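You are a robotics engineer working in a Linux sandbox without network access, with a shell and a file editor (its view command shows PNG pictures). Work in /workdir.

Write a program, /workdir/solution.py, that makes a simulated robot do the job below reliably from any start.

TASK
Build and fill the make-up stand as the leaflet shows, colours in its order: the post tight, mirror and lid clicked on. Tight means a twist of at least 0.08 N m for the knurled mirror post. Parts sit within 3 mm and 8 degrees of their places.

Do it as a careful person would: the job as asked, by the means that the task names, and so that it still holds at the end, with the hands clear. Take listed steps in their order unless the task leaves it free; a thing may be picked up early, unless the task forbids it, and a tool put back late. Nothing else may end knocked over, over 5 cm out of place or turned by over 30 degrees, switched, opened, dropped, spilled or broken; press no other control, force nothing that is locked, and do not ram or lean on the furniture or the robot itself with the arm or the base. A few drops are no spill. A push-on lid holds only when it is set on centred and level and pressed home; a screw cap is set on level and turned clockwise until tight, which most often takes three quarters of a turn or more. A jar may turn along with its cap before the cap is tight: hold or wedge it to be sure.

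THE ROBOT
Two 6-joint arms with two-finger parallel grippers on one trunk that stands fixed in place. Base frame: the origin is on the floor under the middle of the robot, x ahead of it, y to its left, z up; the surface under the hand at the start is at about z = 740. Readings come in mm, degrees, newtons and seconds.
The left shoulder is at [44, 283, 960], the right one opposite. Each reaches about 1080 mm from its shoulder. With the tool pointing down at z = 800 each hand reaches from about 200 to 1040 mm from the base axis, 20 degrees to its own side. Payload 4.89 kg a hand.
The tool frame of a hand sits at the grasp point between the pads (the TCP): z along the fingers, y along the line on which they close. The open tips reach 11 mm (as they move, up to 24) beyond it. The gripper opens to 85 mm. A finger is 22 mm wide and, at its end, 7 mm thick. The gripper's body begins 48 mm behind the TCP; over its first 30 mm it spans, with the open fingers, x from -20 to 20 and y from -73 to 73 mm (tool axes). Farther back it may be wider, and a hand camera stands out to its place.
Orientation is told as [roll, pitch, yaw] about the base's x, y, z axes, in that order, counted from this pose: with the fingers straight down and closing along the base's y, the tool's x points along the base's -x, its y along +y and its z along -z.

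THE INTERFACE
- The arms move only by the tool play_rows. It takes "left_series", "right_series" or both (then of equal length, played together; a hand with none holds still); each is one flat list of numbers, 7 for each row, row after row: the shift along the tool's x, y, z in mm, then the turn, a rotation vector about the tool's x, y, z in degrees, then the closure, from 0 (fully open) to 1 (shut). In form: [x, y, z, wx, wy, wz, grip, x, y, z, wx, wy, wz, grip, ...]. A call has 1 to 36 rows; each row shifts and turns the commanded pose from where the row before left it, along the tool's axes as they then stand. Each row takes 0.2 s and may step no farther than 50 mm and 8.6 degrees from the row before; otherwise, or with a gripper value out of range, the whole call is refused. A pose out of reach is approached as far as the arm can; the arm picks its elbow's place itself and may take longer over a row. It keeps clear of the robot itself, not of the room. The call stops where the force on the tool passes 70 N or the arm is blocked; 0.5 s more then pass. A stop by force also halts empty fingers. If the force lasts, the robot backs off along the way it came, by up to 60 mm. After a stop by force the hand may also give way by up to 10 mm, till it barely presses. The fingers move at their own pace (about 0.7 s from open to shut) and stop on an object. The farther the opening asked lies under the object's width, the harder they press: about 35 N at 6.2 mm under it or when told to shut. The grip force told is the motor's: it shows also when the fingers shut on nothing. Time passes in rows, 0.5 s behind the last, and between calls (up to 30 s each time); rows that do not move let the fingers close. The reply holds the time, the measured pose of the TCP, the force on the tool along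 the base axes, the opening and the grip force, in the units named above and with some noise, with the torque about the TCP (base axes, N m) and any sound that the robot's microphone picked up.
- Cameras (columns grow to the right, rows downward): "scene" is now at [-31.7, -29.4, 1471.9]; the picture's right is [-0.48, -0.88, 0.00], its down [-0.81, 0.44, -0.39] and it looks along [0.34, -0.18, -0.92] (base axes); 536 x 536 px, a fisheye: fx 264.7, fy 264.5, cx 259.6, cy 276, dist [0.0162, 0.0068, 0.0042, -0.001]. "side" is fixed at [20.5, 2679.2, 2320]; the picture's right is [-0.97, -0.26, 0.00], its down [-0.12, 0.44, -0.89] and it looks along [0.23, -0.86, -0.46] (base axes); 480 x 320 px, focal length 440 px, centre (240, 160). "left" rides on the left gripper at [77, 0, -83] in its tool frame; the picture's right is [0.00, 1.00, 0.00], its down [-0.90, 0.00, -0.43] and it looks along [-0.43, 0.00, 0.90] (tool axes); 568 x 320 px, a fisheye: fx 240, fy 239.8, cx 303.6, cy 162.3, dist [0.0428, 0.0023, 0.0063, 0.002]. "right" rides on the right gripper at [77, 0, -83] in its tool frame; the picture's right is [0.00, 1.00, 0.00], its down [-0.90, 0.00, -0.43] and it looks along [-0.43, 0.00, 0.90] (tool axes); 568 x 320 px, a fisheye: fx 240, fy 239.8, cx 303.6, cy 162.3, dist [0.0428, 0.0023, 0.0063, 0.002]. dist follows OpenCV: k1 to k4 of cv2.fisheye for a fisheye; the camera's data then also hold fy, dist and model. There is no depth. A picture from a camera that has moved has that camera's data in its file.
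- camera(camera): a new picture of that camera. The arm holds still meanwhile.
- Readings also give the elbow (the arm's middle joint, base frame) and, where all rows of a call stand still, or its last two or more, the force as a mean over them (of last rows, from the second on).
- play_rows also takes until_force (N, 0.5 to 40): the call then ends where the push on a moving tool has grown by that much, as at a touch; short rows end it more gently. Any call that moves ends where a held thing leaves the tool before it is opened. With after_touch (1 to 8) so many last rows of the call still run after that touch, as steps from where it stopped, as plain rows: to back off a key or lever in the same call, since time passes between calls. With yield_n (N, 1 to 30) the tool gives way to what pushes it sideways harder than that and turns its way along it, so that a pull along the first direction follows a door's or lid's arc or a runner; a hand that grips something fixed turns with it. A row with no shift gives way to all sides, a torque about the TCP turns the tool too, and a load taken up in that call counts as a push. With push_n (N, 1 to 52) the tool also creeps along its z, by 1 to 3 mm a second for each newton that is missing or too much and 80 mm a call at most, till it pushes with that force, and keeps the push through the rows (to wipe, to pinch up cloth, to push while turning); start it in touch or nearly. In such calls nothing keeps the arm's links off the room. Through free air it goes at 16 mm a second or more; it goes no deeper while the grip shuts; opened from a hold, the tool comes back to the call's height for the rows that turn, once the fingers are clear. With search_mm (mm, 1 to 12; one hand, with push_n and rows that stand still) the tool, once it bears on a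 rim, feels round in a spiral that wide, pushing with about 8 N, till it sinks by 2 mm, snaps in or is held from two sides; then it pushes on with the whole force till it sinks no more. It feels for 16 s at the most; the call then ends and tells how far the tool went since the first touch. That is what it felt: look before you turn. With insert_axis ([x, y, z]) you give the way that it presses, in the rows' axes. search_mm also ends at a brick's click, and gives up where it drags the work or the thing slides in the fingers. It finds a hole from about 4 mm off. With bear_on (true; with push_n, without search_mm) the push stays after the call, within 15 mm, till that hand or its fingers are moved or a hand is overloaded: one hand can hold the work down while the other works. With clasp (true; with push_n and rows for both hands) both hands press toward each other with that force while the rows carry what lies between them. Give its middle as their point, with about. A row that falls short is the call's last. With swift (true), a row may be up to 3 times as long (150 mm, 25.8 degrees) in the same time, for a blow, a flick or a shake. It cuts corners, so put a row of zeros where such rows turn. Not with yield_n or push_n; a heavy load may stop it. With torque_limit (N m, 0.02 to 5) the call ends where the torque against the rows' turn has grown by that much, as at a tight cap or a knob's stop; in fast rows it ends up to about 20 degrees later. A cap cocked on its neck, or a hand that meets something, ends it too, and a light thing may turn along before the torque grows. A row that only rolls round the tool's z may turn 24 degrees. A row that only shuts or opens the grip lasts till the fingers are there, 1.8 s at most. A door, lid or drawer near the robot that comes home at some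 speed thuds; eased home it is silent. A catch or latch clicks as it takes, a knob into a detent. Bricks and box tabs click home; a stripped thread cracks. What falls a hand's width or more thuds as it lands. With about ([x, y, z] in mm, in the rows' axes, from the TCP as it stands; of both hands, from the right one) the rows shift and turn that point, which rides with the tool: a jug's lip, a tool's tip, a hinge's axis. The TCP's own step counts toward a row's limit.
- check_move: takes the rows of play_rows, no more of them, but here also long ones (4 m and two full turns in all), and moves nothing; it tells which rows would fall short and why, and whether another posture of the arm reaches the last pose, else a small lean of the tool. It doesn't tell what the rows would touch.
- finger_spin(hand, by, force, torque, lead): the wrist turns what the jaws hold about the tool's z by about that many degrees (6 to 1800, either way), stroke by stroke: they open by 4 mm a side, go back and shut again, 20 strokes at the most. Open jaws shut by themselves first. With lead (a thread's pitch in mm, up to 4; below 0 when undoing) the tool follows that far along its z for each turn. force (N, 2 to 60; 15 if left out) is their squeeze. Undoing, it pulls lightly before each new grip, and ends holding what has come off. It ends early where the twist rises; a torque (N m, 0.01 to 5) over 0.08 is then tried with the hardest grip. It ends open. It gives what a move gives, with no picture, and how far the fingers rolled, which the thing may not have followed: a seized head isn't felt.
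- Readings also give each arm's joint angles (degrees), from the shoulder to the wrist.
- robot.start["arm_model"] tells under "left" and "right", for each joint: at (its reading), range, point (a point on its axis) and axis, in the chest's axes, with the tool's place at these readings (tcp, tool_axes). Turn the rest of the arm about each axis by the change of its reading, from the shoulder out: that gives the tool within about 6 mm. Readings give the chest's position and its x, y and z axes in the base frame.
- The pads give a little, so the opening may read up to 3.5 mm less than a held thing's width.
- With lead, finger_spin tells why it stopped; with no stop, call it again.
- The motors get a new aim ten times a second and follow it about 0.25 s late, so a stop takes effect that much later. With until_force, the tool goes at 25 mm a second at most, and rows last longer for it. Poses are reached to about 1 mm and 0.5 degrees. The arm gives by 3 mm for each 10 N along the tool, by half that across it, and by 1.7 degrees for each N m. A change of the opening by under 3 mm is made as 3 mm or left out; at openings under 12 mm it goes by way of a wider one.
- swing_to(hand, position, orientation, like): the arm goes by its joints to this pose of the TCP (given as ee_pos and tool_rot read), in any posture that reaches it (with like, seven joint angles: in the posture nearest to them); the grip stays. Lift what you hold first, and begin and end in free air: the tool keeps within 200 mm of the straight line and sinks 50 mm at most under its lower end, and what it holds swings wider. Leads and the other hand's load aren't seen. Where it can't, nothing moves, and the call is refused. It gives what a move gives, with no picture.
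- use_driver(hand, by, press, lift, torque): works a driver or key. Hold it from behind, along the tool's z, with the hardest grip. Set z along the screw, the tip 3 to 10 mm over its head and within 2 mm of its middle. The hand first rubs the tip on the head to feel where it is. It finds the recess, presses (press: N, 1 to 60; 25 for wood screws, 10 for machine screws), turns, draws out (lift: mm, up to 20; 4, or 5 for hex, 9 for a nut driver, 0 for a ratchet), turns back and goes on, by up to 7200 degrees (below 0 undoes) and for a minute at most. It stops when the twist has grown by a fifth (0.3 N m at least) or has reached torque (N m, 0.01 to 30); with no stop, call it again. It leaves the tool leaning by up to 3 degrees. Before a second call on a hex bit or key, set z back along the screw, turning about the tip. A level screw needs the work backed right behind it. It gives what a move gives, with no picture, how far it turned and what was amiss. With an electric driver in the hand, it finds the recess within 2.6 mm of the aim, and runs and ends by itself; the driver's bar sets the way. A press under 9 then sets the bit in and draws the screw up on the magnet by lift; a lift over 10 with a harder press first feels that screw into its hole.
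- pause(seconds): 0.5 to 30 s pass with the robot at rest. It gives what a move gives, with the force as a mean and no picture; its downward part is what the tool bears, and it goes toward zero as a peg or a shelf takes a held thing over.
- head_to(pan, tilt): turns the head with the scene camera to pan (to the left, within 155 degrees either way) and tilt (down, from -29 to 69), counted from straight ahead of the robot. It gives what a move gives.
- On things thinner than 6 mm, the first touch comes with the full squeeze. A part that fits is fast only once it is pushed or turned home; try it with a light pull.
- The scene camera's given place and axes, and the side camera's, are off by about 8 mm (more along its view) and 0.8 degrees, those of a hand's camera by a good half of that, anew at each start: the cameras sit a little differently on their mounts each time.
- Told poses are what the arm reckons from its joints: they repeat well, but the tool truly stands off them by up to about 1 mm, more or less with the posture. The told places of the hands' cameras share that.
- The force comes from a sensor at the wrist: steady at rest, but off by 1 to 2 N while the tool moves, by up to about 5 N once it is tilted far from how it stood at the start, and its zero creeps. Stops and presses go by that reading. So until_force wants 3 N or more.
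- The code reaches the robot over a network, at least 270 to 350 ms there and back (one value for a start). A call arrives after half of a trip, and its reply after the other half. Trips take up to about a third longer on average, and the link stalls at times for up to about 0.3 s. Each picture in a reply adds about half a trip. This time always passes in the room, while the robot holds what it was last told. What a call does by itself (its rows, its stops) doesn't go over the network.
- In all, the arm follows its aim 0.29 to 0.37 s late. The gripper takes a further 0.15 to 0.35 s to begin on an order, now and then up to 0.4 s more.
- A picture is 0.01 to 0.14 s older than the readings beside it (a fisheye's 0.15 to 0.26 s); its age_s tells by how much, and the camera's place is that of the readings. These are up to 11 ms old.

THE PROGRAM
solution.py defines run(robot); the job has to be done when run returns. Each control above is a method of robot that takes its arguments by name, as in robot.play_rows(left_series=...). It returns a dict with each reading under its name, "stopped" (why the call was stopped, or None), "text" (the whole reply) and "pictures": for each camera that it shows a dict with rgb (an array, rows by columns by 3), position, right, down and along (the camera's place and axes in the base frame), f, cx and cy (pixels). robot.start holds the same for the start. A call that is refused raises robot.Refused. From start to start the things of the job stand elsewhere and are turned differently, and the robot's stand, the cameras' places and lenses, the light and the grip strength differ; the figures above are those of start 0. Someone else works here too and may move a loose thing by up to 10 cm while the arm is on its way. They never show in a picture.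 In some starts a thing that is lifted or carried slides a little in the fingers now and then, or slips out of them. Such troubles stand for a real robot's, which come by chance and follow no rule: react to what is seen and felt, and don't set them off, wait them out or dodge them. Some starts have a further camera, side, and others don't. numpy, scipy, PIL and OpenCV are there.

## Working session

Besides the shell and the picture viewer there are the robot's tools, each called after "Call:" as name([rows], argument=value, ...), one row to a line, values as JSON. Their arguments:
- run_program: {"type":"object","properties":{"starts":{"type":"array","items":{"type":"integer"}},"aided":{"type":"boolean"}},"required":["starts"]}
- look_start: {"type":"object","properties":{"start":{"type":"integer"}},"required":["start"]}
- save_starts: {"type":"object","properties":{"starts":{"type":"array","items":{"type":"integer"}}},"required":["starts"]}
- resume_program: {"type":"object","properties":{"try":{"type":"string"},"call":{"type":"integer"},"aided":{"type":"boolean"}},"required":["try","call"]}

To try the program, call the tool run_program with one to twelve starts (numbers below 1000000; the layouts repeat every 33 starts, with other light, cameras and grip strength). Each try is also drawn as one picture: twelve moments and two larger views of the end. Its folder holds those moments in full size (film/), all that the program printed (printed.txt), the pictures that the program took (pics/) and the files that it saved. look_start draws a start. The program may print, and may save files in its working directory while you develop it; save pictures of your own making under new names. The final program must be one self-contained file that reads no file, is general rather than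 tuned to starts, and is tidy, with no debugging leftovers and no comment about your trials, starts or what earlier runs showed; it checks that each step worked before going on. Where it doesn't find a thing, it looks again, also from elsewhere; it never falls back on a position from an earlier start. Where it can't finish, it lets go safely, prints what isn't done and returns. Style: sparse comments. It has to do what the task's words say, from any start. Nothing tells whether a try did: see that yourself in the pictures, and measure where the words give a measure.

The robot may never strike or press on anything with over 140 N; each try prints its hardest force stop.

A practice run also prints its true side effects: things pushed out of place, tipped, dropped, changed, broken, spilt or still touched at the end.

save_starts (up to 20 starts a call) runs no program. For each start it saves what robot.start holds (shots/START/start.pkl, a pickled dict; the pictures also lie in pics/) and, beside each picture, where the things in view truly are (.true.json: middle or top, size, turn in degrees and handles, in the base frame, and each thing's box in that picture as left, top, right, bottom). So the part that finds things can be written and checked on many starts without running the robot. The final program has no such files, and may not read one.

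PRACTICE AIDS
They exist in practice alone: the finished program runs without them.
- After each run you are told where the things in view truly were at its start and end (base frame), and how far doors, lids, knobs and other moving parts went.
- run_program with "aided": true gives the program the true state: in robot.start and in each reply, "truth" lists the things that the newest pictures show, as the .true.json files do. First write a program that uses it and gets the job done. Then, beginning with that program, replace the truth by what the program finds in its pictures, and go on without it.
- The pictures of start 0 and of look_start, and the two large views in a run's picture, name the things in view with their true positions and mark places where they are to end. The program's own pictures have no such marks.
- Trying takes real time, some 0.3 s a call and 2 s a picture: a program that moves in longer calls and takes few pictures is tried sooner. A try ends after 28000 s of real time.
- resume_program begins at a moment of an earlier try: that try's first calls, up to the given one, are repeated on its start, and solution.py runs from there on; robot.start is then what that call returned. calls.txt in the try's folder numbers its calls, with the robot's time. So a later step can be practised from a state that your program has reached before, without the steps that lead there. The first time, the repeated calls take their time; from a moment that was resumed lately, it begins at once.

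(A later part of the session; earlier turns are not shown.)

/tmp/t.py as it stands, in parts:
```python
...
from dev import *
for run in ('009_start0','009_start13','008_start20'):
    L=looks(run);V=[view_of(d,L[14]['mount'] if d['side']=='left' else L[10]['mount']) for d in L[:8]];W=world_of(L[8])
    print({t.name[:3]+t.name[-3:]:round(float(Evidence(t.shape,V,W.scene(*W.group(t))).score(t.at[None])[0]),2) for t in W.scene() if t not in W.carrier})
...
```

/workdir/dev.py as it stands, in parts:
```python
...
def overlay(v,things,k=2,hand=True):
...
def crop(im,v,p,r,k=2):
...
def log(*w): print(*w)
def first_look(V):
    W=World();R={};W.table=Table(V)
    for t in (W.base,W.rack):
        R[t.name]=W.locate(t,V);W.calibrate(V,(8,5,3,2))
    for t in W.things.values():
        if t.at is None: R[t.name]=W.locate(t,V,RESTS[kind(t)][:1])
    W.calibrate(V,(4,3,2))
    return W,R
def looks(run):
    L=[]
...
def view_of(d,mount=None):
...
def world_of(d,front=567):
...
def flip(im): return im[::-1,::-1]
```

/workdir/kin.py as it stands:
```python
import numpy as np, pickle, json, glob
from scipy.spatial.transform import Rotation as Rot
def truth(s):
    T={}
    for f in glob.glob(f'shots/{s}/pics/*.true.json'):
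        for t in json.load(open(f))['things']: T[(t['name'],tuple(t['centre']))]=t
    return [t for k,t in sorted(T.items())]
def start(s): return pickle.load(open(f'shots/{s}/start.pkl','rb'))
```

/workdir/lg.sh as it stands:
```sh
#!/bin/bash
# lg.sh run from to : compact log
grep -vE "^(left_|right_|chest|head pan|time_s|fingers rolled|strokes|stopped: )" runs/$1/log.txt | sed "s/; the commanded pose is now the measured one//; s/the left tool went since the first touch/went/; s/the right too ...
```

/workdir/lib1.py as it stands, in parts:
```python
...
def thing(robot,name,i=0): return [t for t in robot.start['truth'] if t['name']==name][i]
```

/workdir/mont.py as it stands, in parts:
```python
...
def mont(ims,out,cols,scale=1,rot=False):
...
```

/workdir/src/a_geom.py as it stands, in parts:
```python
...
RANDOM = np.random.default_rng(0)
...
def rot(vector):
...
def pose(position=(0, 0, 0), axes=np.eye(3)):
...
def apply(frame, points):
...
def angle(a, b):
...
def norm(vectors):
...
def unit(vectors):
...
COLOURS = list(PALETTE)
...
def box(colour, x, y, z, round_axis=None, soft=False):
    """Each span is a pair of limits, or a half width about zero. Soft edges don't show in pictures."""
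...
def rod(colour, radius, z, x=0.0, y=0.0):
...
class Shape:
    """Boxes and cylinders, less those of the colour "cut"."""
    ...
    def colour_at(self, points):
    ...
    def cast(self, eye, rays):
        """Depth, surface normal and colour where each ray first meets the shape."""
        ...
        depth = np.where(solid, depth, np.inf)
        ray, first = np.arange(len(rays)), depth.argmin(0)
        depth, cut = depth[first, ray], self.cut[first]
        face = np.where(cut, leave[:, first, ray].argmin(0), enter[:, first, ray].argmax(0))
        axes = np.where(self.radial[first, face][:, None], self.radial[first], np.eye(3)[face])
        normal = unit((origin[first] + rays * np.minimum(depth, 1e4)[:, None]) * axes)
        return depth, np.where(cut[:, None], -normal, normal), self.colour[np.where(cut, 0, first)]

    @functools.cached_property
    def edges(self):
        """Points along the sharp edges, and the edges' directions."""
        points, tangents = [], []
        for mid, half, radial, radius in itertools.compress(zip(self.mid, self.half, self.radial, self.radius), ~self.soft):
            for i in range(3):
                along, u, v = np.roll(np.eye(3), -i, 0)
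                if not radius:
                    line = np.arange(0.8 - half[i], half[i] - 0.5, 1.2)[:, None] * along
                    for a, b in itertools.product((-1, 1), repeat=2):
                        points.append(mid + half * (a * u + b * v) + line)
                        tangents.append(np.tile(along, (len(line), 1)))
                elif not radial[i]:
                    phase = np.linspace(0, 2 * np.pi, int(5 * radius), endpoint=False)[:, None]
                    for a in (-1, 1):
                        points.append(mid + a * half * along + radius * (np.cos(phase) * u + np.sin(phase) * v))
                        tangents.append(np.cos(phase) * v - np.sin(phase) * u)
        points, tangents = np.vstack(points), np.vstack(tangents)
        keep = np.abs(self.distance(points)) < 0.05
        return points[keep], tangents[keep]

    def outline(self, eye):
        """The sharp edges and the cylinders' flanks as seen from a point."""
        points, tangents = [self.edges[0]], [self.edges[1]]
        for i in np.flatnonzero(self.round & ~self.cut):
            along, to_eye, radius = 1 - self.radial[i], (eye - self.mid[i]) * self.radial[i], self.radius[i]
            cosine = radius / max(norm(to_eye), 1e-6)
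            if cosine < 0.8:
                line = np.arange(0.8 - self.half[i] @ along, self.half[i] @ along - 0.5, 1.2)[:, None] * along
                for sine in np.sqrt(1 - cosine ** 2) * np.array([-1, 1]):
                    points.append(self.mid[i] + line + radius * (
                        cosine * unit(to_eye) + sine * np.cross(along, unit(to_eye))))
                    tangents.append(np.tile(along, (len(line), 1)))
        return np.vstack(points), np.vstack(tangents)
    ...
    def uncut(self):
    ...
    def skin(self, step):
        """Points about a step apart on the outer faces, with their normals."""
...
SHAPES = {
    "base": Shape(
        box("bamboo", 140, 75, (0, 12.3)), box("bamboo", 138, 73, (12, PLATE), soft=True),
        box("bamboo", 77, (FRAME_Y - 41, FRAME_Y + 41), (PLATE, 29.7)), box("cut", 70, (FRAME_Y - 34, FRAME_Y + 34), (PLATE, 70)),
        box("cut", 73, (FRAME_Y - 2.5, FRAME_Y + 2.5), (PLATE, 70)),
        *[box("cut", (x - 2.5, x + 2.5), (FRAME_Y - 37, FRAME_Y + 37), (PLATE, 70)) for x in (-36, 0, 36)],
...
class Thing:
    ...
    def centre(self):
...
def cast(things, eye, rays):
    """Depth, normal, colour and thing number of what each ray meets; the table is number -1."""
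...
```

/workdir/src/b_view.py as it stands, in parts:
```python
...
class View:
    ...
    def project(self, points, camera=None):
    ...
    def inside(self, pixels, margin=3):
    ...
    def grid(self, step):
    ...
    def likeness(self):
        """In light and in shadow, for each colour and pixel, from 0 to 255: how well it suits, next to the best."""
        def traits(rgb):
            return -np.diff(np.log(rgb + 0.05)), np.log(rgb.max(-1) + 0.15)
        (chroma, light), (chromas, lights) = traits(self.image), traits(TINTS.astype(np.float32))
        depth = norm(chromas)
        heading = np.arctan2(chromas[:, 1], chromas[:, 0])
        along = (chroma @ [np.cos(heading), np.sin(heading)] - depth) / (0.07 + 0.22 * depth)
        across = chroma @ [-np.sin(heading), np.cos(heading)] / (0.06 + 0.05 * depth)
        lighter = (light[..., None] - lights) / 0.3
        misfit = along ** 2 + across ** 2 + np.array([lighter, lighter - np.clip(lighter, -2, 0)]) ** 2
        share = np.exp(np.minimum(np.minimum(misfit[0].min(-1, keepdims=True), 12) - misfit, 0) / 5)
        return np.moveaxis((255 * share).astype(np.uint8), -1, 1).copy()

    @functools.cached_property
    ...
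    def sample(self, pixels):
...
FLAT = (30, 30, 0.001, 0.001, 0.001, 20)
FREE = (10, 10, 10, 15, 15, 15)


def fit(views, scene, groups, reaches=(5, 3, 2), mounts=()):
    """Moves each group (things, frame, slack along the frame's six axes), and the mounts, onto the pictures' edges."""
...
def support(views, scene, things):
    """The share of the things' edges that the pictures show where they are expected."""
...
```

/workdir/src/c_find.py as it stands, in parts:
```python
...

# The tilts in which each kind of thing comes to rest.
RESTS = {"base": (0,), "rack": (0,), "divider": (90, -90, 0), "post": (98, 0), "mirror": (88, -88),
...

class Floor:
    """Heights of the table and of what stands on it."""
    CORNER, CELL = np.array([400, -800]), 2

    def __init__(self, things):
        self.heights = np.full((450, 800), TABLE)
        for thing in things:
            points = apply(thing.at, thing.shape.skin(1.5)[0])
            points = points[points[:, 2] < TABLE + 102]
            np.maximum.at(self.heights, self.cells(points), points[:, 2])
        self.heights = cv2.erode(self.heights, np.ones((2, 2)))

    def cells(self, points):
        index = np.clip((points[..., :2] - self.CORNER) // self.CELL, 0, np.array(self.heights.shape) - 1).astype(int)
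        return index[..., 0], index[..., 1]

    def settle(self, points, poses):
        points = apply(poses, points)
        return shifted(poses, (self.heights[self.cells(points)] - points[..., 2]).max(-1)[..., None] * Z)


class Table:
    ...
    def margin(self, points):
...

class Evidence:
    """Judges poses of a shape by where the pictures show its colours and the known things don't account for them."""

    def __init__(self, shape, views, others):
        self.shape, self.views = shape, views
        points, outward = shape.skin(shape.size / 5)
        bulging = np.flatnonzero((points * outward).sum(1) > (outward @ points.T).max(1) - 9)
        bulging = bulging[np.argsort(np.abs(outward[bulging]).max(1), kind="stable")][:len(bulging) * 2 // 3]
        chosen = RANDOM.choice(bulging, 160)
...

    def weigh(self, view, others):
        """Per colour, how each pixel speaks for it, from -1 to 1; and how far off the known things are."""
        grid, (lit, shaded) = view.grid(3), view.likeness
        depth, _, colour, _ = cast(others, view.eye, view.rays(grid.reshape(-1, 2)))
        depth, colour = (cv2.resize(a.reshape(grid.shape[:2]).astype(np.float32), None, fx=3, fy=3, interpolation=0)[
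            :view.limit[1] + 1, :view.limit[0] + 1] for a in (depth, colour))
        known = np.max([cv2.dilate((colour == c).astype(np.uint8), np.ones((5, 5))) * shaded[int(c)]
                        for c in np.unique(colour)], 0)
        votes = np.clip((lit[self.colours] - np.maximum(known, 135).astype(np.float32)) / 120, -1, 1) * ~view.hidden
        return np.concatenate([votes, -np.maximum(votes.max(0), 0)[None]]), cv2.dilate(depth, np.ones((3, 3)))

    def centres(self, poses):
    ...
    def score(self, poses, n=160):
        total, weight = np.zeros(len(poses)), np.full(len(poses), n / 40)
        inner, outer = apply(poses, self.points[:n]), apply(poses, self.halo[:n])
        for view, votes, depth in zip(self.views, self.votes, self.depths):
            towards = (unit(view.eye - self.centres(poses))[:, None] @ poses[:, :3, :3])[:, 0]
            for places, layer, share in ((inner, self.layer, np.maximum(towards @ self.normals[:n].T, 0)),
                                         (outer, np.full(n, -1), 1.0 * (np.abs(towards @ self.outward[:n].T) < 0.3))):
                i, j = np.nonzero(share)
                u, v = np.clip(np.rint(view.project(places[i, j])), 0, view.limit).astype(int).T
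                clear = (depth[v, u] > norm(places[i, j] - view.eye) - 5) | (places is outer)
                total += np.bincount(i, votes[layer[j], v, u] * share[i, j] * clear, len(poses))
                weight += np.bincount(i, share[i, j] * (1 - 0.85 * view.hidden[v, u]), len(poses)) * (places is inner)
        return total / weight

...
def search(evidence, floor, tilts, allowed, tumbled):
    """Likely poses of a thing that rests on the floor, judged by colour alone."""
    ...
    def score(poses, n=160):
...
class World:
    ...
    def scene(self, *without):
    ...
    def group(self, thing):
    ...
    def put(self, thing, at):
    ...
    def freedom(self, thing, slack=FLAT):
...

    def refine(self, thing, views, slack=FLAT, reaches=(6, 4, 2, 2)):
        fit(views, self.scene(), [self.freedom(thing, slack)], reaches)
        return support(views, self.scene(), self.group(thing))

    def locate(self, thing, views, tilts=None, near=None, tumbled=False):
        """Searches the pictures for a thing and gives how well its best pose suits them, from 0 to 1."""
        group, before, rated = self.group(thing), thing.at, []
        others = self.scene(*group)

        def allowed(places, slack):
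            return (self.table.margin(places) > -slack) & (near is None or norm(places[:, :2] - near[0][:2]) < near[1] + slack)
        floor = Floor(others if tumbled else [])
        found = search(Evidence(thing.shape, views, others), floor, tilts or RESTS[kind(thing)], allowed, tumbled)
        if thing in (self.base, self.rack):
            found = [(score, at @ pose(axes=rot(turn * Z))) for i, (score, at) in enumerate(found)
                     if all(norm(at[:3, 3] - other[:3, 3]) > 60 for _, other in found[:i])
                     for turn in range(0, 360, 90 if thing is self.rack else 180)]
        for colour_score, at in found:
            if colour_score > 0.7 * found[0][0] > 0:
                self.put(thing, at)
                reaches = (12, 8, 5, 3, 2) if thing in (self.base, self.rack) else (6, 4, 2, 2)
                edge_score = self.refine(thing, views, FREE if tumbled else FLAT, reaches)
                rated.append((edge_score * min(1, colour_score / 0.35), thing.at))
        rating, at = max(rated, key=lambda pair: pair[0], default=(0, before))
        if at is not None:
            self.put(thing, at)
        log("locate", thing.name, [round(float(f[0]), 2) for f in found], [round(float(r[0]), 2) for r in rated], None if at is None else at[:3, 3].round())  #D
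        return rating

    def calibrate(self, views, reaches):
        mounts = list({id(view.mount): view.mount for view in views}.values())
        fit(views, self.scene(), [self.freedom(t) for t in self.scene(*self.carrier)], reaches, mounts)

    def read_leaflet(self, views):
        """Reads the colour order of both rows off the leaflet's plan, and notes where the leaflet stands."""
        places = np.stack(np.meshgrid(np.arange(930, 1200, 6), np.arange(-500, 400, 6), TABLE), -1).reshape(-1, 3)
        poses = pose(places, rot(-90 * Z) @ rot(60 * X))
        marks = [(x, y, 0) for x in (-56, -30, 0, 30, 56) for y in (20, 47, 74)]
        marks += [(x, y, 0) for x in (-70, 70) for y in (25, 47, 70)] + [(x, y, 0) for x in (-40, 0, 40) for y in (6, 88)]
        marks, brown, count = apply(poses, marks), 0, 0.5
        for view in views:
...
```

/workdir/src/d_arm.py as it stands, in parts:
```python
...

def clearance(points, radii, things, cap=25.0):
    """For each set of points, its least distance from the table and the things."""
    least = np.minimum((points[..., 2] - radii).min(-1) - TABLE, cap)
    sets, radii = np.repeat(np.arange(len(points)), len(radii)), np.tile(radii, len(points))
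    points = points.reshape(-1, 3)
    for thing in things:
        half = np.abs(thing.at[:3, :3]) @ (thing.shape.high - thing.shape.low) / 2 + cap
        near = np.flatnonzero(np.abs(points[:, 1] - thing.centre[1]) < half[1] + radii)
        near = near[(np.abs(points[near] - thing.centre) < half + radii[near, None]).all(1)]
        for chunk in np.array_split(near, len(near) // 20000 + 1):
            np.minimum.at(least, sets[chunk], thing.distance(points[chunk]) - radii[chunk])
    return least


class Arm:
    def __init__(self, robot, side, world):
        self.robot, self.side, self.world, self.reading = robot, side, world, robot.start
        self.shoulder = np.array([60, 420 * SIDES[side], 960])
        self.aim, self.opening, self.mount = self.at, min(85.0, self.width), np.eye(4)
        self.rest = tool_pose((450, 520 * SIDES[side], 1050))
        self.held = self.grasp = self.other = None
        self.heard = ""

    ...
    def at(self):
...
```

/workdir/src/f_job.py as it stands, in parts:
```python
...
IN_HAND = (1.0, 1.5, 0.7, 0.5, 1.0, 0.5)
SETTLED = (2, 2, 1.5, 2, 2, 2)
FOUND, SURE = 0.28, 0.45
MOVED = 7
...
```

View /tmp/m.png

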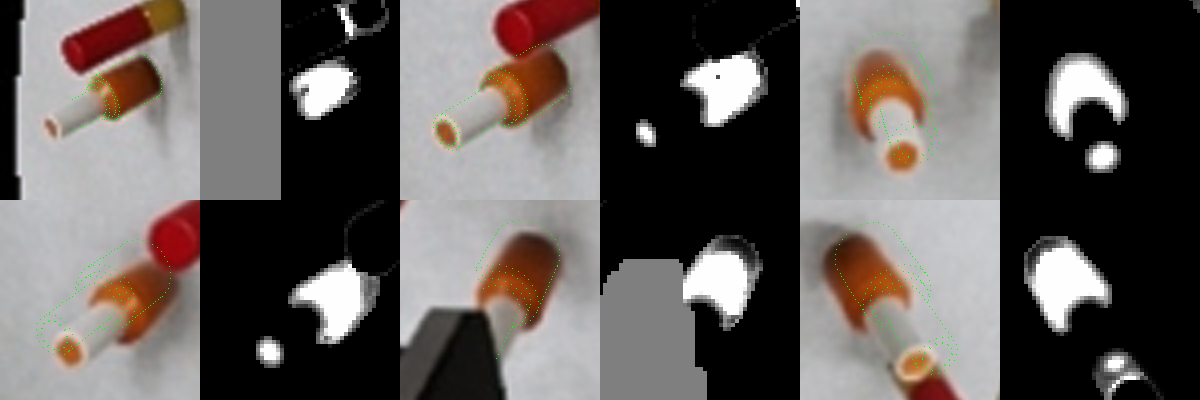

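```bash
cd /workdir; python - <<'E'
p='src/b_view.py';s=open(p).read()
s=s.replace('"""In light and in shadow, for each colour and pixel, from 0 to 255: how well it suits, next to the best."""','"""For each colour and pixel, from 0 to 255: how well it suits, shaded or not, next to the best."""')
s=s.replace('''        misfit = along ** 2 + across ** 2 + np.array([lighter, lighter - np.clip(lighter, -2, 0)]) ** 2
        share = np.exp(np.minimum(np.minimum(misfit[0].min(-1, keepdims=True), 12) - misfit, 0) / 5)
        return np.moveaxis((255 * share).astype(np.uint8), -1, 1).copy()
''','''        misfit = np.moveaxis(along ** 2 + across ** 2 + (lighter - 0.7 * np.clip(lighter, -2.5, 0)) ** 2, -1, 0).copy()
        return (255 * np.exp((np.minimum(misfit.min(0), 12) - misfit) / 5)).astype(np.uint8)
''')
open(p,'w').write(s)
p='src/c_find.py';s=open(p).read()
s=s.replace("grid, (lit, shaded) = view.grid(3), view.likeness","grid = view.grid(3)").replace("* shaded[int(c)]","* view.likeness[int(c)]").replace("(lit[self.colours]","(view.likeness[self.colours]")
open(p,'w').write(s)
E
sed -i "s/V=\[view_of(d,L\[14\]\['mount'\] if d\['side'\]=='left' else L\[10\]\['mount'\]) for d in L\[:8\]\]/M={d['side']:d['mount'] for d in L[:25]};V=[view_of(d,M[d['side']]) for d in L[:8]]/; s/'008_start20'/'009_start4'/" /tmp/t.py; python /tmp/t.py
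(python t1.py 1 3 4 7 9 13 > /tmp/a.txt 2>&1 & python t1.py 008_start20 008_start31 008_start12 009_start0 009_start13 009_start4 > /tmp/b.txt 2>&1; wait); cat /tmp/a.txt /tmp/b.txt | cut -c1-100
```

```text
{'basase': 0.73, 'racack': 0.53, 'posost': 0.36, 'cupcup': 0.33, 'potpot': 0.65, 'lidlid': 0.73, 'redish': 0.09, 'redick': 0.11, 'oraish': 0.14, 'oraick': 0.62, 'pinish': 0.42, 'pinick': 0.35, 'purish': 0.15, 'purick': 0.47}
{'basase': 0.76, 'racack': 0.58, 'posost': 0.3, 'cupcup': 0.13, 'potpot': 0.66, 'lidlid': 0.81, 'redish': 0.21, 'redick': 0.36, 'oraish': 0.17, 'oraick': 0.5, 'pinish': 0.3, 'pinick': 0.52, 'purish': 0.21, 'purick': 0.46}
{'basase': 0.76, 'racack': 0.48, 'posost': 0.39, 'cupcup': 0.24, 'potpot': 0.67, 'lidlid': 0.73, 'redish': 0.33, 'redick': 0.37, 'oraish': 0.08, 'oraick': 0.25, 'pinish': 0.35, 'pinick': 0.6, 'purish': 0.24, 'purick': 0.38}
['white', 'orange']
1 17 s worst red polish 0.13 err (4.3, 'pot') post [ 1. -1.  2.] 570.0 -610.0 700.0
3 17 s worst purple polish 0.32 err (2.6, 'cup') post [-2. -3.  2.] 565.0 -540.0 745.0
4 17 s worst pot 0.49 err (1.8, 'cup') post [-1. -0.  2.] 570.0 -635.0 645.0
7 16 s worst orange polish 0.42 err (1.8, 'red lipstick') post [-0.  0.  2.] 570.0 -745.0 565.0
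9 18 s worst base 0.47 err (2.2, 'rack') post [-1. -1.  1.] 570.0 -605.0 710.0
13 17 s worst red polish 0.24 err (1.3, 'pot') post [-2. -0.  2.] 565.0 -705.0 600.0
008_start20 18 s worst purple polish 0.41 err (1.6, 'rack') post [-1. -1.  2.] 570.0 -545.0 750.0
008_start31 17 s worst orange polish 0.28 err (2.5, 'cup') post [-2.  1.  1.] 570.0 -545.0 750.0
008_start12 18 s worst pink polish 0.37 err (2.2, 'orange lipstick') post [ 0. -1.  2.] 570.0 -655.0
009_start0 17 s worst orange polish 0.2 err (2.3, 'red lipstick') post [ 0. -1.  2.] 570.0 -700.0 60
009_start13 16 s worst red polish 0.28 err (1.5, 'pot') post [-1. -1.  2.] 565.0 -705.0 600.0
009_start4 16 s worst orange polish 0.4 err (1.7, 'cup') post [-0. -0.  2.] 570.0 -635.0 645.0
```

```bash
cd /workdir; cat > /tmp/t.py <<'E'
import sys; sys.path.insert(0,'/workdir')
from dev import *
run='009_start13'
L=looks(run);M={d['side']:d['mount'] for d in L[:25]};V=[view_of(d,M[d['side']]) for d in L[:8]];W=world_of(L[8]);ims=[]
for n in ('cup','red polish','post'):
    t=W.things[n];E=Evidence(t.shape,V,W.scene(t));full=E.votes;r=[]
    for k in range(len(full[0])):
        E.votes=[v*(np.arange(len(v))==k)[:,None,None] for v in full];r.append(round(float(E.score(t.at[None])[0]),2))
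    print(n,[COLOURS[c] for c in E.colours],r);c=0
    for v,vo in zip(V,full):
        if v.inside(v.project(t.centre),20) and c<3:
            c+=1;ims+=[crop(overlay(v,[t],3,False),v,t.centre,33,3),crop(cv2.resize(np.dstack([vo[-2]*127+127]*3).astype(np.uint8),None,fx=3,fy=3,interpolation=0),v,t.centre,33,3)]
mont(ims,'/tmp/m.png',6)
E
python /tmp/t.py
```

```text
cup ['black'] [0.16, -0.01]
red polish ['white', 'red'] [-0.01, 0.12, -0.08]
post ['brass'] [0.33, 0.0]
```

View /tmp/m.png

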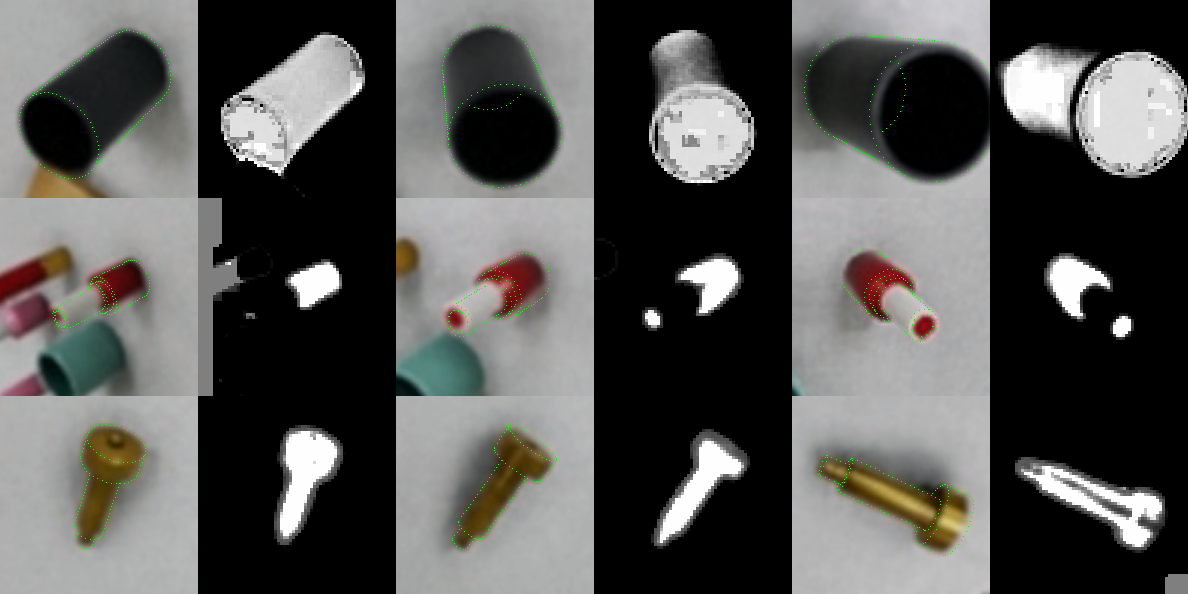

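```bash
cd /workdir; python - <<'E'
p='src/c_find.py';s=open(p).read()
a=s.index('class Evidence:');b=s.index('    def weigh(')
s=s[:a]+'''@functools.cache
def probes(shape):
    """Points on a shape and points just clear of it, and for a set of viewing directions how much each one tells."""
    points, normals = shape.uncut.skin(1.5)
    inner = RANDOM.choice(np.flatnonzero(np.sort(np.abs(normals @ np.linalg.qr(np.eye(3))[0]))[:, 2] > 0), 160)
    outer = RANDOM.choice(len(points), 160)
    halo = points[outer] + (3 + shape.size / 15) * normals[outer]
    directions, shares, rims = unit(RANDOM.normal(size=(300, 3))), [], []
    for direction in directions:
        eye = shape.centre + 300 * direction
        depths = [shape.uncut.cast(eye, unit(spots - eye))[0] for spots in (points[inner], halo, (halo + points[outer]) / 2)]
        shares.append(np.maximum(normals[inner] @ direction, 0) * (depths[0] > norm(points[inner] - eye) - 1))
        rims.append(0.7 * np.isinf(depths[1:]).all(0))
    return points[inner], halo, directions, np.array(shares), np.array(rims)


class Evidence:
    """Judges poses of a shape by where the pictures show its colours and the known things don't account for them."""

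    def __init__(self, shape, views, others):
        self.shape, self.views = shape, views
        self.points, self.halo, self.directions, self.shares, self.rims = probes(shape)
        self.colours, self.layer = np.unique(shape.colour_at(self.points), return_inverse=True)
        self.votes, self.depths = zip(*[self.weigh(view, others) for view in views])

'''+s[b:]
s=s.replace("    inner = RANDOM.choice(np.flatnonzero(np.sort(np.abs(normals @ np.linalg.qr(np.eye(3))[0]))[:, 2] > 0), 160)\n    outer = RANDOM.choice(len(points), 160)\n","    inner, outer = RANDOM.choice(len(points), (2, 160))\n")
s=s.replace('''            towards = (unit(view.eye - self.centres(poses))[:, None] @ poses[:, :3, :3])[:, 0]
            for places, layer, share in ((inner, self.layer, np.maximum(towards @ self.normals[:n].T, 0)),
                                         (outer, np.full(n, -1), 1.0 * (np.abs(towards @ self.outward[:n].T) < 0.3))):
''','''            side = (((view.eye - self.centres(poses))[:, None] @ poses[:, :3, :3])[:, 0] @ self.directions.T).argmax(1)
            for places, layer, share in ((inner, self.layer, self.shares[side, :n]), (outer, [-1] * n, self.rims[side, :n])):
''').replace("votes[layer[j], v, u]","votes[np.take(layer, j), v, u]").replace("min(1, colour_score / 0.35)","min(1, colour_score / 0.25)")
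open(p,'w').write(s)
E
python /tmp/t.py
(python t1.py 1 3 4 7 9 13 > /tmp/a.txt 2>&1 & python t1.py 008_start20 008_start31 008_start12 009_start0 009_start13 009_start4 > /tmp/b.txt 2>&1; wait); cat /tmp/a.txt /tmp/b.txt | cut -c1-80
cat > t2.py <<'E'
"""fallen-thing test: t2.py run:look:name ..."""
import dev
from dev import *
ims=[]
for a in sys.argv[1:]:
    run,i,name=a.split(':');i=int(i);L=looks(run);V=[view_of(d) for d in L[i:i+3]];W=world_of(L[i]);t=W.things[name];t0=time.time()
    W.carrier.pop(t,None);r=W.locate(t,V,near=(t.centre,220),tumbled=True)
    print(a,round(time.time()-t0),'s',round(r,2),t.centre.round(1),'tilt',round(angle(t.at[:3,2],Z)))
    ims+=[flip(crop(overlay(v,[t],2,False),v,t.centre,50,2)) for v in V]
mont(ims,'/tmp/m.png',6)
E
./lg.sh 009_start4 "LOST the red pol" "" | grep -A2 LOST | cut -c1-60
```

```text
cup ['black'] [0.28, 0.0]
red polish ['white', 'red'] [0.03, 0.2, -0.02]
post ['brass'] [0.29, -0.0]
1 21 s worst post 0.34 err (4.2, 'pot') post [ 1. -1.  2.] 570.0 -610.0 700.0
3 18 s worst pot 0.34 err (2.6, 'cup') post [-2. -3.  2.] 565.0 -540.0 745.0
4 18 s worst pot 0.5 err (1.7, 'cup') post [-1.  0.  2.] 570.0 -635.0 645.0
7 19 s worst base 0.44 err (1.6, 'purple polish') post [-0.  0.  2.] 570.0 -745.
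9 20 s worst base 0.47 err (2.2, 'rack') post [-1. -1.  1.] 570.0 -605.0 710.0
13 18 s worst base 0.35 err (1.4, 'pot') post [-2. -0.  2.] 565.0 -705.0 600.0
008_start20 22 s worst base 0.45 err (1.6, 'rack') post [-1. -1.  2.] 570.0 -545
008_start31 18 s worst base 0.38 err (2.5, 'cup') post [-2.  1.  1.] 570.0 -545.
008_start12 19 s worst base 0.51 err (2.3, 'orange lipstick') post [ 0. -1.  2.]
009_start0 18 s worst pot 0.49 err (2.4, 'pot') post [ 0. -1.  2.] 570.0 -700.0 
009_start13 19 s worst base 0.34 err (1.5, 'pot') post [-1. -1.  2.] 565.0 -705.
009_start4 18 s worst pot 0.47 err (1.7, 'cup') post [-0. -0.  2.] 570.0 -635.0 
LOST the red polish slipped out of the fingers
 look 72 right 999.5 [ 790.4 -223.2 930.6]
 look 73 right 1004.8 [ 774.3 -212.3 930.4]
--
LOST the red lipstick slipped out of the fingers
 look 92 right 1213.2 [ 705.2 -378.6 931. ]
 look 93 right 1218.5 [ 690.9 -364.7 930.5]
```

```bash
cd /workdir; python - <<'E'
p='src/c_find.py';s=open(p).read()
a=s.index('# The tilts in which');b=s.index('class Floor:')
s=s[:a]+'''# The tilts in which each kind of thing comes to rest; the first is that in which it is laid out.
RESTS = {"base": (0,), "rack": (0,), "divider": (0, 90, -90, 180), "post": (98, 0), "mirror": (0, 87, -87),
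         "cup": (0, 90, 180), "pot": (0, 90, 180), "lid": (0, 180, 135), "polish": (0, 90), "lipstick": (0, 90, 180)}


def kind(thing):
    return thing.name.split()[-1]


def is_round(thing):
    return kind(thing) not in ("base", "rack", "divider", "mirror")


def nearest_rest(thing, at):
    """The tilt of rest that is nearest to a pose, and the pose turned to it about the thing's middle."""
    if is_round(thing):
        at = at @ pose(axes=rot((np.degrees(np.arctan2(at[2, 1], at[2, 0])) - 90) * Z))
    tilt = min(RESTS[kind(thing)], key=lambda tilt: angle(rot(tilt * X)[2], at[2, :3]))
    up = at[:3, :3] @ rot(tilt * X)[2]
    axes = rot(unit(np.cross(up, Z)) * angle(up, Z)) @ at[:3, :3]
    return tilt, pose(apply(at, thing.shape.centre) - axes @ thing.shape.centre, axes)


def mismatch(thing, a, b):
    """How far apart two poses of a thing are, and by what angle."""
    turn = angle(a[:3, 2], b[:3, 2])
    if not is_round(thing):
        turn = max(turn, 90 - abs(90 - angle(a[:3, 0], b[:3, 0])))
    return norm(apply(a, thing.shape.centre) - apply(b, thing.shape.centre)), turn


'''+s[b:]
a=s.index('    def refine(self');b=s.index('    def calibrate(self')
s=s[:a]+'''    def refine(self, thing, views, slack=FLAT, reaches=(6, 4, 2, 2)):
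        fit(views, self.scene(), [self.freedom(thing, slack)], reaches)
        return support(views, self.scene(), self.group(thing))

    def evidence(self, thing, views):
        return Evidence(thing.shape, views, self.scene(*self.group(thing)))

    def check_mouth(self, thing, views):
        """Turns the idea of the cup or the pot end for end if its dark inside shows at the other end."""
        if kind(thing) not in ("cup", "pot"):
            return
        points, normals = thing.shape.uncut.skin(4)
        ends, verdict = np.rint(normals[:, 2]) * (norm(points[:, :2]) < 18), 0
        for view in views:
            places, rays = apply(thing.at, points), unit(apply(thing.at, points) - view.eye)
            facing = -(rays * (normals @ thing.at[:3, :3].T)).sum(1)
            seen = (facing > 0.3) & view.inside(view.project(places))
            seen &= cast(self.scene(thing) + [view.hand], view.eye, rays)[0] > norm(places - view.eye)
            light = view.sample(view.project(places)).max(1) + 0.02
            end, wall = seen & (ends != 0), seen & (normals[:, 2] == 0)
            if end.sum() > 25 and wall.sum() > 10:
                ratio = np.percentile(light[end], 20) / np.median(light[wall])
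                verdict += (facing * ends)[end].mean() * np.clip(ratio - 0.58, -0.4, 0.4)
                log("  mouth", ends[end].mean(), round(facing[end].mean(), 2), round(ratio, 2))  #D
        if verdict > 0.05:
            thing.at = thing.at @ pose(2 * thing.shape.centre, rot(180 * X))

    def locate(self, thing, views, near=None, tumbled=False, guesses=()):
        """Searches the pictures for a thing and gives how well its best pose suits them, from 0 to 1."""
        def allowed(places, slack):
            return (self.table.margin(places) > -slack) & (near is None or norm(places[:, :2] - near[0][:2]) < near[1] + slack)

        def rate(at, slack, bonus=0.0):
            self.put(thing, at)
            edges = self.refine(thing, views, slack, (12, 8, 5, 3, 2) if thing in (self.base, self.rack) else (6, 4, 2, 2))
            colours = evidence.score(thing.at[None])[0]
            log("   rate", round(edges, 2), round(colours, 2), bonus, thing.centre.round(), round(angle(thing.at[:3, 2], Z)))  #D
            rated.append((edges * np.clip(0.6 + 2 * colours, 0, 1) + 0.3 * colours + bonus, thing.at))

        before, rated, tilts = thing.at, [], RESTS[kind(thing)]
        if not tumbled:
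            tilts = tilts[:1] if before is None else [nearest_rest(thing, before)[0]]
        evidence, floor = self.evidence(thing, views), Floor(self.scene(*self.group(thing)) if tumbled else [])
        found = search(evidence, floor, tilts, allowed, tumbled)
        found = [at for score, at in found if score > 0.6 * found[0][0] > 0]
        if thing in (self.base, self.rack):
            found = [at @ pose(axes=rot(turn * Z)) for i, at in enumerate(found)
                     if all(norm(at[:3, 3] - other[:3, 3]) > 60 for other in found[:i])
                     for turn in range(0, 360, 90 if thing is self.rack else 180)]
        for at in found:
            rate(at, FREE if tumbled else FLAT)
            if tumbled:
                level = floor.settle(thing.shape.uncut.skin(1.5)[0], nearest_rest(thing, thing.at)[1][None])[0]
                if np.all(np.less(mismatch(thing, level, thing.at), (6, 15))):
                    rate(level, FLAT, 0.08)
        for at in guesses:
            rate(at, SETTLED, 0.08)
        rating, at = max(rated, key=lambda pair: pair[0], default=(0, before))
        if at is not None:
            self.put(thing, at @ pose(axes=rot((np.degrees(np.arctan2(at[2, 1], at[2, 0])) - 90) * Z * is_round(thing))))
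        if tumbled:
            self.check_mouth(thing, views)
        log("locate", thing.name, round(rating, 2), None if at is None else (thing.centre.round(), round(angle(thing.at[:3, 2], Z))))  #D
        return rating

'''+s[b:]
# one helper for the canonical roll
s=s.replace('''def nearest_rest(thing, at):
    """The tilt of rest that is nearest to a pose, and the pose turned to it about the thing's middle."""
    if is_round(thing):
        at = at @ pose(axes=rot((np.degrees(np.arctan2(at[2, 1], at[2, 0])) - 90) * Z))
''','''def unrolled(thing, at):
    """The same pose of a round thing, with its x axis level."""
    return at @ pose(axes=rot((np.degrees(np.arctan2(at[2, 1], at[2, 0])) - 90) * Z)) if is_round(thing) else at


def nearest_rest(thing, at):
    """The tilt of rest that is nearest to a pose, and the pose turned to it about the thing's middle."""
    at = unrolled(thing, at)
''').replace("self.put(thing, at @ pose(axes=rot((np.degrees(np.arctan2(at[2, 1], at[2, 0])) - 90) * Z * is_round(thing))))","self.put(thing, unrolled(thing, at))")
open(p,'w').write(s)
p='src/b_view.py';s=open(p).read()
s=s.replace("FREE = (10, 10, 10, 15, 15, 15)\n","FREE = (10, 10, 10, 15, 15, 15)\nSETTLED = (2, 2, 1.5, 2, 2, 2)\n")
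open(p,'w').write(s)
p='src/f_job.py';s=open(p).read()
s=s.replace("SETTLED = (2, 2, 1.5, 2, 2, 2)\n","")
open(p,'w').write(s)
p='dev.py';s=open(p).read()
s=s.replace("W.locate(t,V,RESTS[kind(t)][:1])","W.locate(t,V)")
open(p,'w').write(s)
E
python t2.py 008_start20:35:cup "008_start12:81:purple lipstick" 009_start4:41:post "009_start4:72:red polish" "009_start4:92:red lipstick" | grep -v "^locate" | awk '!/rate/ || ++n<=0 || 1' | cut -c1-70 | paste - - | cut -c1-140
```

```text
   rate 0.54 0.04 0.0 [794. 230. 796.] 1	   rate 0.55 0.2 0.0 [793. 230. 796.] 180
   rate 0.54 0.15 0.0 [793. 231. 796.] 1	   rate 0.54 0.17 0.0 [793. 230. 796.] 180
   rate 0.54 0.18 0.0 [793. 231. 796.] 1	   rate 0.54 0.23 0.0 [793. 231. 797.] 178
  mouth -1.0 0.88 0.1	  mouth -1.0 0.89 0.09
  mouth -1.0 0.89 0.08	008_start20:35:cup 3 s 0.61 [792.5 230.6 796.6] tilt 2
   rate 0.59 0.47 0.0 [714. -66. 791.] 0	   rate 0.58 0.1 0.08 [715. -66. 790.] 0
   rate 0.59 0.42 0.0 [714. -66. 791.] 0	   rate 0.58 0.04 0.08 [715. -66. 790.] 0
   rate 0.59 0.23 0.0 [714. -66. 791.] 0	   rate 0.58 0.07 0.08 [715. -66. 790.] 0
   rate 0.59 0.44 0.0 [714. -66. 791.] 0	   rate 0.58 0.11 0.08 [715. -66. 790.] 0
   rate 0.59 0.12 0.0 [714. -66. 791.] 0	   rate 0.58 0.09 0.08 [715. -66. 790.] 0
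008_start12:81:purple lipstick 3 s 0.73 [714.4 -66.2 791.3] tilt 0	   rate 0.58 0.34 0.0 [681. 101. 774.] 1
   rate 0.56 0.33 0.08 [681. 101. 777.] 0	   rate 0.58 0.39 0.0 [681. 101. 774.] 1
   rate 0.56 0.27 0.08 [682. 101. 777.] 0	   rate 0.58 0.26 0.0 [681. 101. 775.] 1
   rate 0.55 0.28 0.08 [682. 101. 777.] 0	   rate 0.58 0.36 0.0 [681. 101. 775.] 0
   rate 0.56 0.27 0.08 [682. 101. 777.] 0	009_start4:41:post 2 s 0.74 [681.5 101.5 776.7] tilt 0
   rate 0.69 0.22 0.0 [ 788. -209.  776.] 0	   rate 0.68 0.27 0.08 [ 788. -209.  776.] 0
   rate 0.7 0.2 0.0 [ 788. -209.  776.] 0	   rate 0.69 0.27 0.08 [ 788. -209.  776.] 0
009_start4:72:red polish 2 s 0.85 [ 787.9 -209.1  776. ] tilt 0	   rate 0.7 0.73 0.0 [ 723. -397.  747.] 98
   rate 0.63 0.56 0.08 [ 722. -395.  750.] 90	   rate 0.7 0.66 0.0 [ 723. -397.  747.] 99
   rate 0.63 0.56 0.08 [ 722. -395.  750.] 90	   rate 0.7 0.76 0.0 [ 723. -397.  748.] 99
   rate 0.63 0.56 0.08 [ 722. -395.  750.] 90	   rate 0.7 0.59 0.0 [ 723. -397.  748.] 99
   rate 0.63 0.56 0.08 [ 722. -395.  750.] 90	   rate 0.65 0.55 0.0 [ 722. -395.  748.] 92
   rate 0.63 0.56 0.08 [ 722. -395.  750.] 90	009_start4:92:red lipstick 2 s 0.93 [ 723.4 -396.8  747.6] tilt 99
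```

View /tmp/m.png

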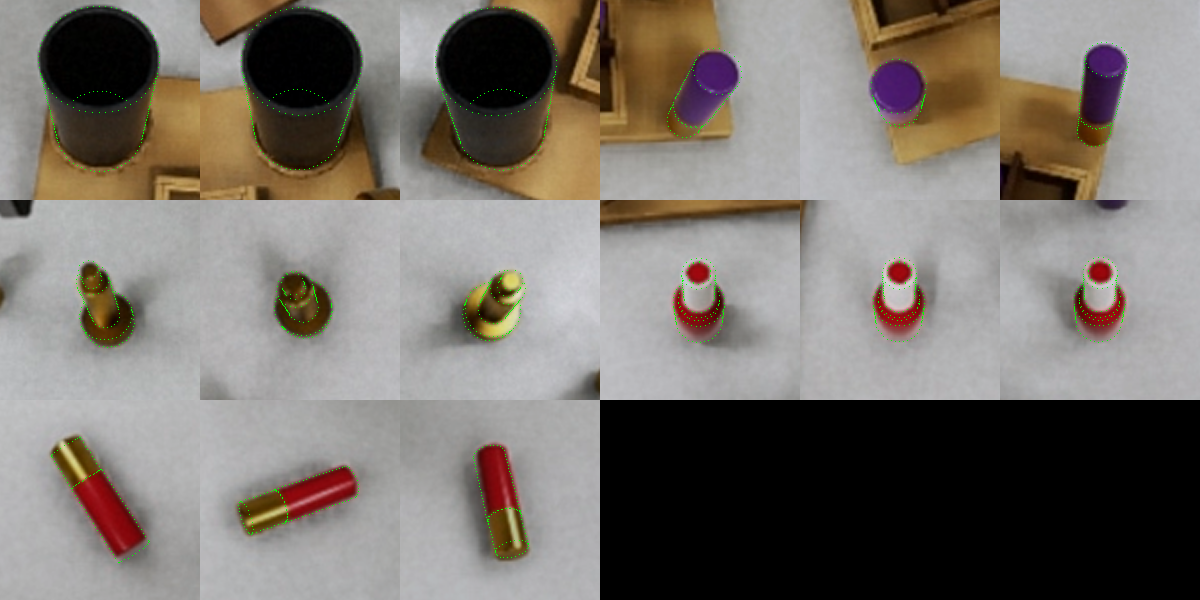

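```bash
cd /workdir; python - <<'E'
p='src/c_find.py';s=open(p).read()
s=s.replace('''        rims.append(0.7 * np.isinf(depths[1:]).all(0))
''','''        rim = np.isinf(depths[1:]).all(0)
        rims.append(rim * shares[-1].sum() / (rim.sum() + 5))
''')
s=s.replace('''            log("   rate", round(edges, 2), round(colours, 2), bonus,''','''            bonus -= tumbled * 0.03 * np.clip(abs(clearance(apply(thing.at, skin)[None], 0 * skin[:, 0], others)[0]) - 1, 0, 8)
            log("   rate", round(edges, 2), round(colours, 2), round(bonus, 2),''')
s=s.replace('''        evidence, floor = self.evidence(thing, views), Floor(self.scene(*self.group(thing)) if tumbled else [])
''','''        others, skin = self.scene(*self.group(thing)), thing.shape.skin(2)[0]
        evidence, floor = Evidence(thing.shape, views, others), Floor(others if tumbled else [])
''').replace("floor.settle(thing.shape.uncut.skin(1.5)[0], nearest","floor.settle(skin, nearest")
s=s.replace('''    def evidence(self, thing, views):
        return Evidence(thing.shape, views, self.scene(*self.group(thing)))

''','')
d=open('src/d_arm.py').read()
a=d.index('def clearance(');b=d.index('class Arm:');cl=d[a:b];open('src/d_arm.py','w').write(d[:a]+d[b:])
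open(p,'w').write(s)
open('src/a_geom.py','a').write('\n\n'+cl.rstrip()+'\n')
E
cat dims.py
```

```text
from dev import *
def residual_table(V,T,t,reach=2):
    """mean offset (mm, along the model's outward direction) per model edge"""
    rows={}
    for v in V:
        P,a,u,c=match_edges(v,t,T,reach);r=((u-v.project(P))*a).sum(1)
        J=((v.project(P[:,None]+.1*t.at[:3,:3].T)-v.project(P)[:,None])*a[:,None]).sum(-1)/.1
        Q=apply(inv(t.at),P);g=np.abs(t.shape.gaps(Q))
        for q,j,ri,ci,gi in zip(Q,J,r,c,g):
            if ci<.6: continue
            i=len(gi)-1-np.argmax(gi[::-1]<.06);l=q-t.shape.mid[i];on=np.abs(np.abs(l)-t.shape.half[i])<.02
            if t.shape.round[i]:
                d=unit(l*t.shape.radial[i]);ax=1-t.shape.radial[i];e=on@ax
                rows.setdefault((i,'rim%.0f'%(q@ax) if e else 'flank'),[]).append((j@d,j@ax*e,ri,j[0],j[1]))
            else:
                k=np.flatnonzero(on)
                if len(k)==2: rows.setdefault((i,' '.join('xyz'[m]+'%.1f'%q[m] for m in k)),[]).append((j[k[0]],j[k[1]],ri,0,0))
    for k in sorted(rows):
        A=np.array(rows[k])
        if len(A)<40: continue
        w=np.ones(len(A))
        for _ in range(8):
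            B=A[:,[0,1,3,4]];x=np.linalg.solve((B.T*w)@B+np.eye(4)*3,(B.T*w)@A[:,2]);e=A[:,2]-B@x;w=1/(1+(e/.5)**2)
        print(*k,len(A),x,'med',np.median(abs(A[:,2])).round(2),np.median(abs(e)).round(2))
if __name__=='__main__':
    m=mount_of(np.load('cal20.npy'));print(np.load('cal20.npy'))
    T=true_things(20);T[0].at=standing(781,77,-94)
    V=[loadview(f'runs/004_start20/base{i}.pkl','left',m) for i in (1,2,3,4,5,6,7,8,9,10,12,14,15,16,17)]
    fit(V,T,[([T[0]],pose(T[0].centre),FLAT)],(7,5,3,2,2,2),[m]);print(m[:3,3],turn_of(m[:3,:3]),T[0].at[:3,3],yaw_of(T[0].at),support(V,T,T[:1]))
    b=T[0].at.copy()
    for v in V:
        T[0].at=b.copy();fit([v],T,[([T[0]],pose(T[0].centre),FLAT)],(3,2,2));print(v.eye.round(),(T[0].at-b)[:2,3],round(yaw_of(T[0].at)-yaw_of(b),2),round(support([v],T,T[:1]),2),end=' | ')
    T[0].at=b;print();residual_table(V,T,T[0])
```

```bash
cd /workdir; cat > dimfit.py <<'E'
from dev import *
LL=[d for r in ('009_start0','009_start4','008_start12','008_start20','009_start13') for d in looks(r)[14:]]
M={'lipstick':(lambda h,p:Shape(rod("brass",p[0],(0,p[1])),rod(h,p[2],(p[1],p[3]))),[10,22,10.5,72]),
'polish':(lambda h,p:Shape(rod(h,p[0],(0,p[1])),rod(h,p[2],(p[1],p[3])),rod("white",p[4],(p[3],p[5])),rod(h,p[6],(p[5],p[5]+.5))),[14,33,11,38,8,71.5,5.7]),
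'post':(lambda h,p:Shape(rod("brass",p[0],(0,p[1])),rod("brass",p[2],(p[1],p[3])),rod("brass",p[4],(p[3],p[5]))),[16,14,8.5,62,5,73.5]),
'lid':(lambda h,p:Shape(rod("bamboo",p[0],(0,p[1])),rod("bamboo",p[2],(p[1],p[3])),rod("bamboo",p[4],(p[3],p[5]))),[21.5,5,24,10,9,25]),
'pot':(lambda h,p:Shape(rod("teal",p[0],(0,p[1])),rod("cut",p[2],(3,90))),[24,55,22]),
'cup':(lambda h,p:Shape(rod("black",p[0],(0,p[1])),rod("cut",p[2],(3,120))),[24,85,22]),
'mirror':(lambda h,p:Shape(rod("brass",p[0],(0,p[1])),box("brass",p[2],p[3],(p[4]-p[2],p[4]+p[2]),1)),[9,19,45,6,62])}
for k in sys.argv[1:]:
    make,p=M[k];p=np.array(p,float);C=[]
    for d in LL[::1]:
        for n,a in d['things'].items():
            if n.endswith(k) and a is not None and 60<norm(a[:3,3]-d['tool'][:3,3])<190 and (a[2,3]<755 or k in('lid','mirror') and a[2,3]<818):
                v=view_of(d);t=Thing(n,SHAPES[n],a);sc=[o for o in world_of(d).scene() if o.name!=n and norm(o.centre-t.centre)<130]+[t]
                if v.inside(v.project(t.centre),25) and np.random.rand()<(.5 if k in('lipstick','polish') else 1) and len(C)<45:
                    fit([v],sc,[([t],pose(t.centre),FLAT)],(4,2,2))
                    if support([v],sc,[t])>.33: v.__dict__.pop('likeness',0);C.append((v,sc,t))
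    def val(p):
        r=[]
        for v,sc,t in C:
            t.shape=make(t.name.split()[0],p);a=t.at;fit([v],sc,[([t],pose(t.centre),FLAT)],(2,));r.append(support([v],sc,[t]));t.at=a
        return np.mean(r)
    best=b0=val(p)
    for st in (1,1,.5,.25):
        for i in range(len(p)):
            for sg in (1,-1):
                q=p.copy();q[i]+=sg*st;x=val(q)
                if x>best+.001: best,p=x,q;break
    print(k,len(C),round(b0,3),round(best,3),p,flush=True)
E
(timeout 560 python dimfit.py lipstick post pot > /tmp/a.txt 2>&1 & timeout 560 python dimfit.py polish lid mirror cup > /tmp/b.txt 2>&1; wait); cat /tmp/a.txt /tmp/b.txt; python -c "
from kin import truth
for t in truth(4):
    if t['name'][:3] in ('red','knu','tea','bla'): print({k:v for k,v in t.items() if k!='box'})"
```

```text
lipstick 45 0.545 0.607 [10.25 24.25 10.5  70.  ]
post 45 0.507 0.563 [16.   11.5   8.25 61.    5.   72.5 ]
pot 45 0.493 0.495 [24. 55. 23.]
polish 45 0.619 0.706 [13.75 33.25  8.25 38.5   8.   71.    5.7 ]
lid 45 0.671 0.746 [19.    6.25 24.25 10.    8.5  24.75]
mirror 45 0.686 0.705 [ 9.   18.   45.    5.5  61.75]
cup 45 0.661 0.675 [24. 84. 22.]
{'name': 'black brush cup', 'centre': [642.0, 370.0, 783.0], 'size': [48.0, 48.0, 85.0], 'yaw': -110.0, 'tilt': 0, 'foot_top_z': [740.0, 825.0]}
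{'name': 'knurled mirror post', 'centre': [686.0, 97.0, 751.0], 'size': [32.0, 32.0, 73.0], 'yaw': -79.0, 'tilt': 98, 'foot_top_z': [726.0, 777.0]}
{'name': 'red lipstick', 'centre': [704.0, -364.0, 776.0], 'size': [21.0, 21.0, 72.0], 'yaw': -164.0, 'tilt': 0, 'foot_top_z': [740.0, 812.0]}
{'name': 'red nail polish', 'centre': [788.0, -208.0, 776.0], 'size': [28.0, 28.0, 72.0], 'yaw': -157.0, 'tilt': 0, 'foot_top_z': [740.0, 812.0]}
{'name': 'teal cotton pot', 'centre': [701.0, -234.0, 768.0], 'size': [48.0, 48.0, 55.0], 'yaw': -65.0, 'tilt': 0, 'foot_top_z': [740.0, 795.0]}
```

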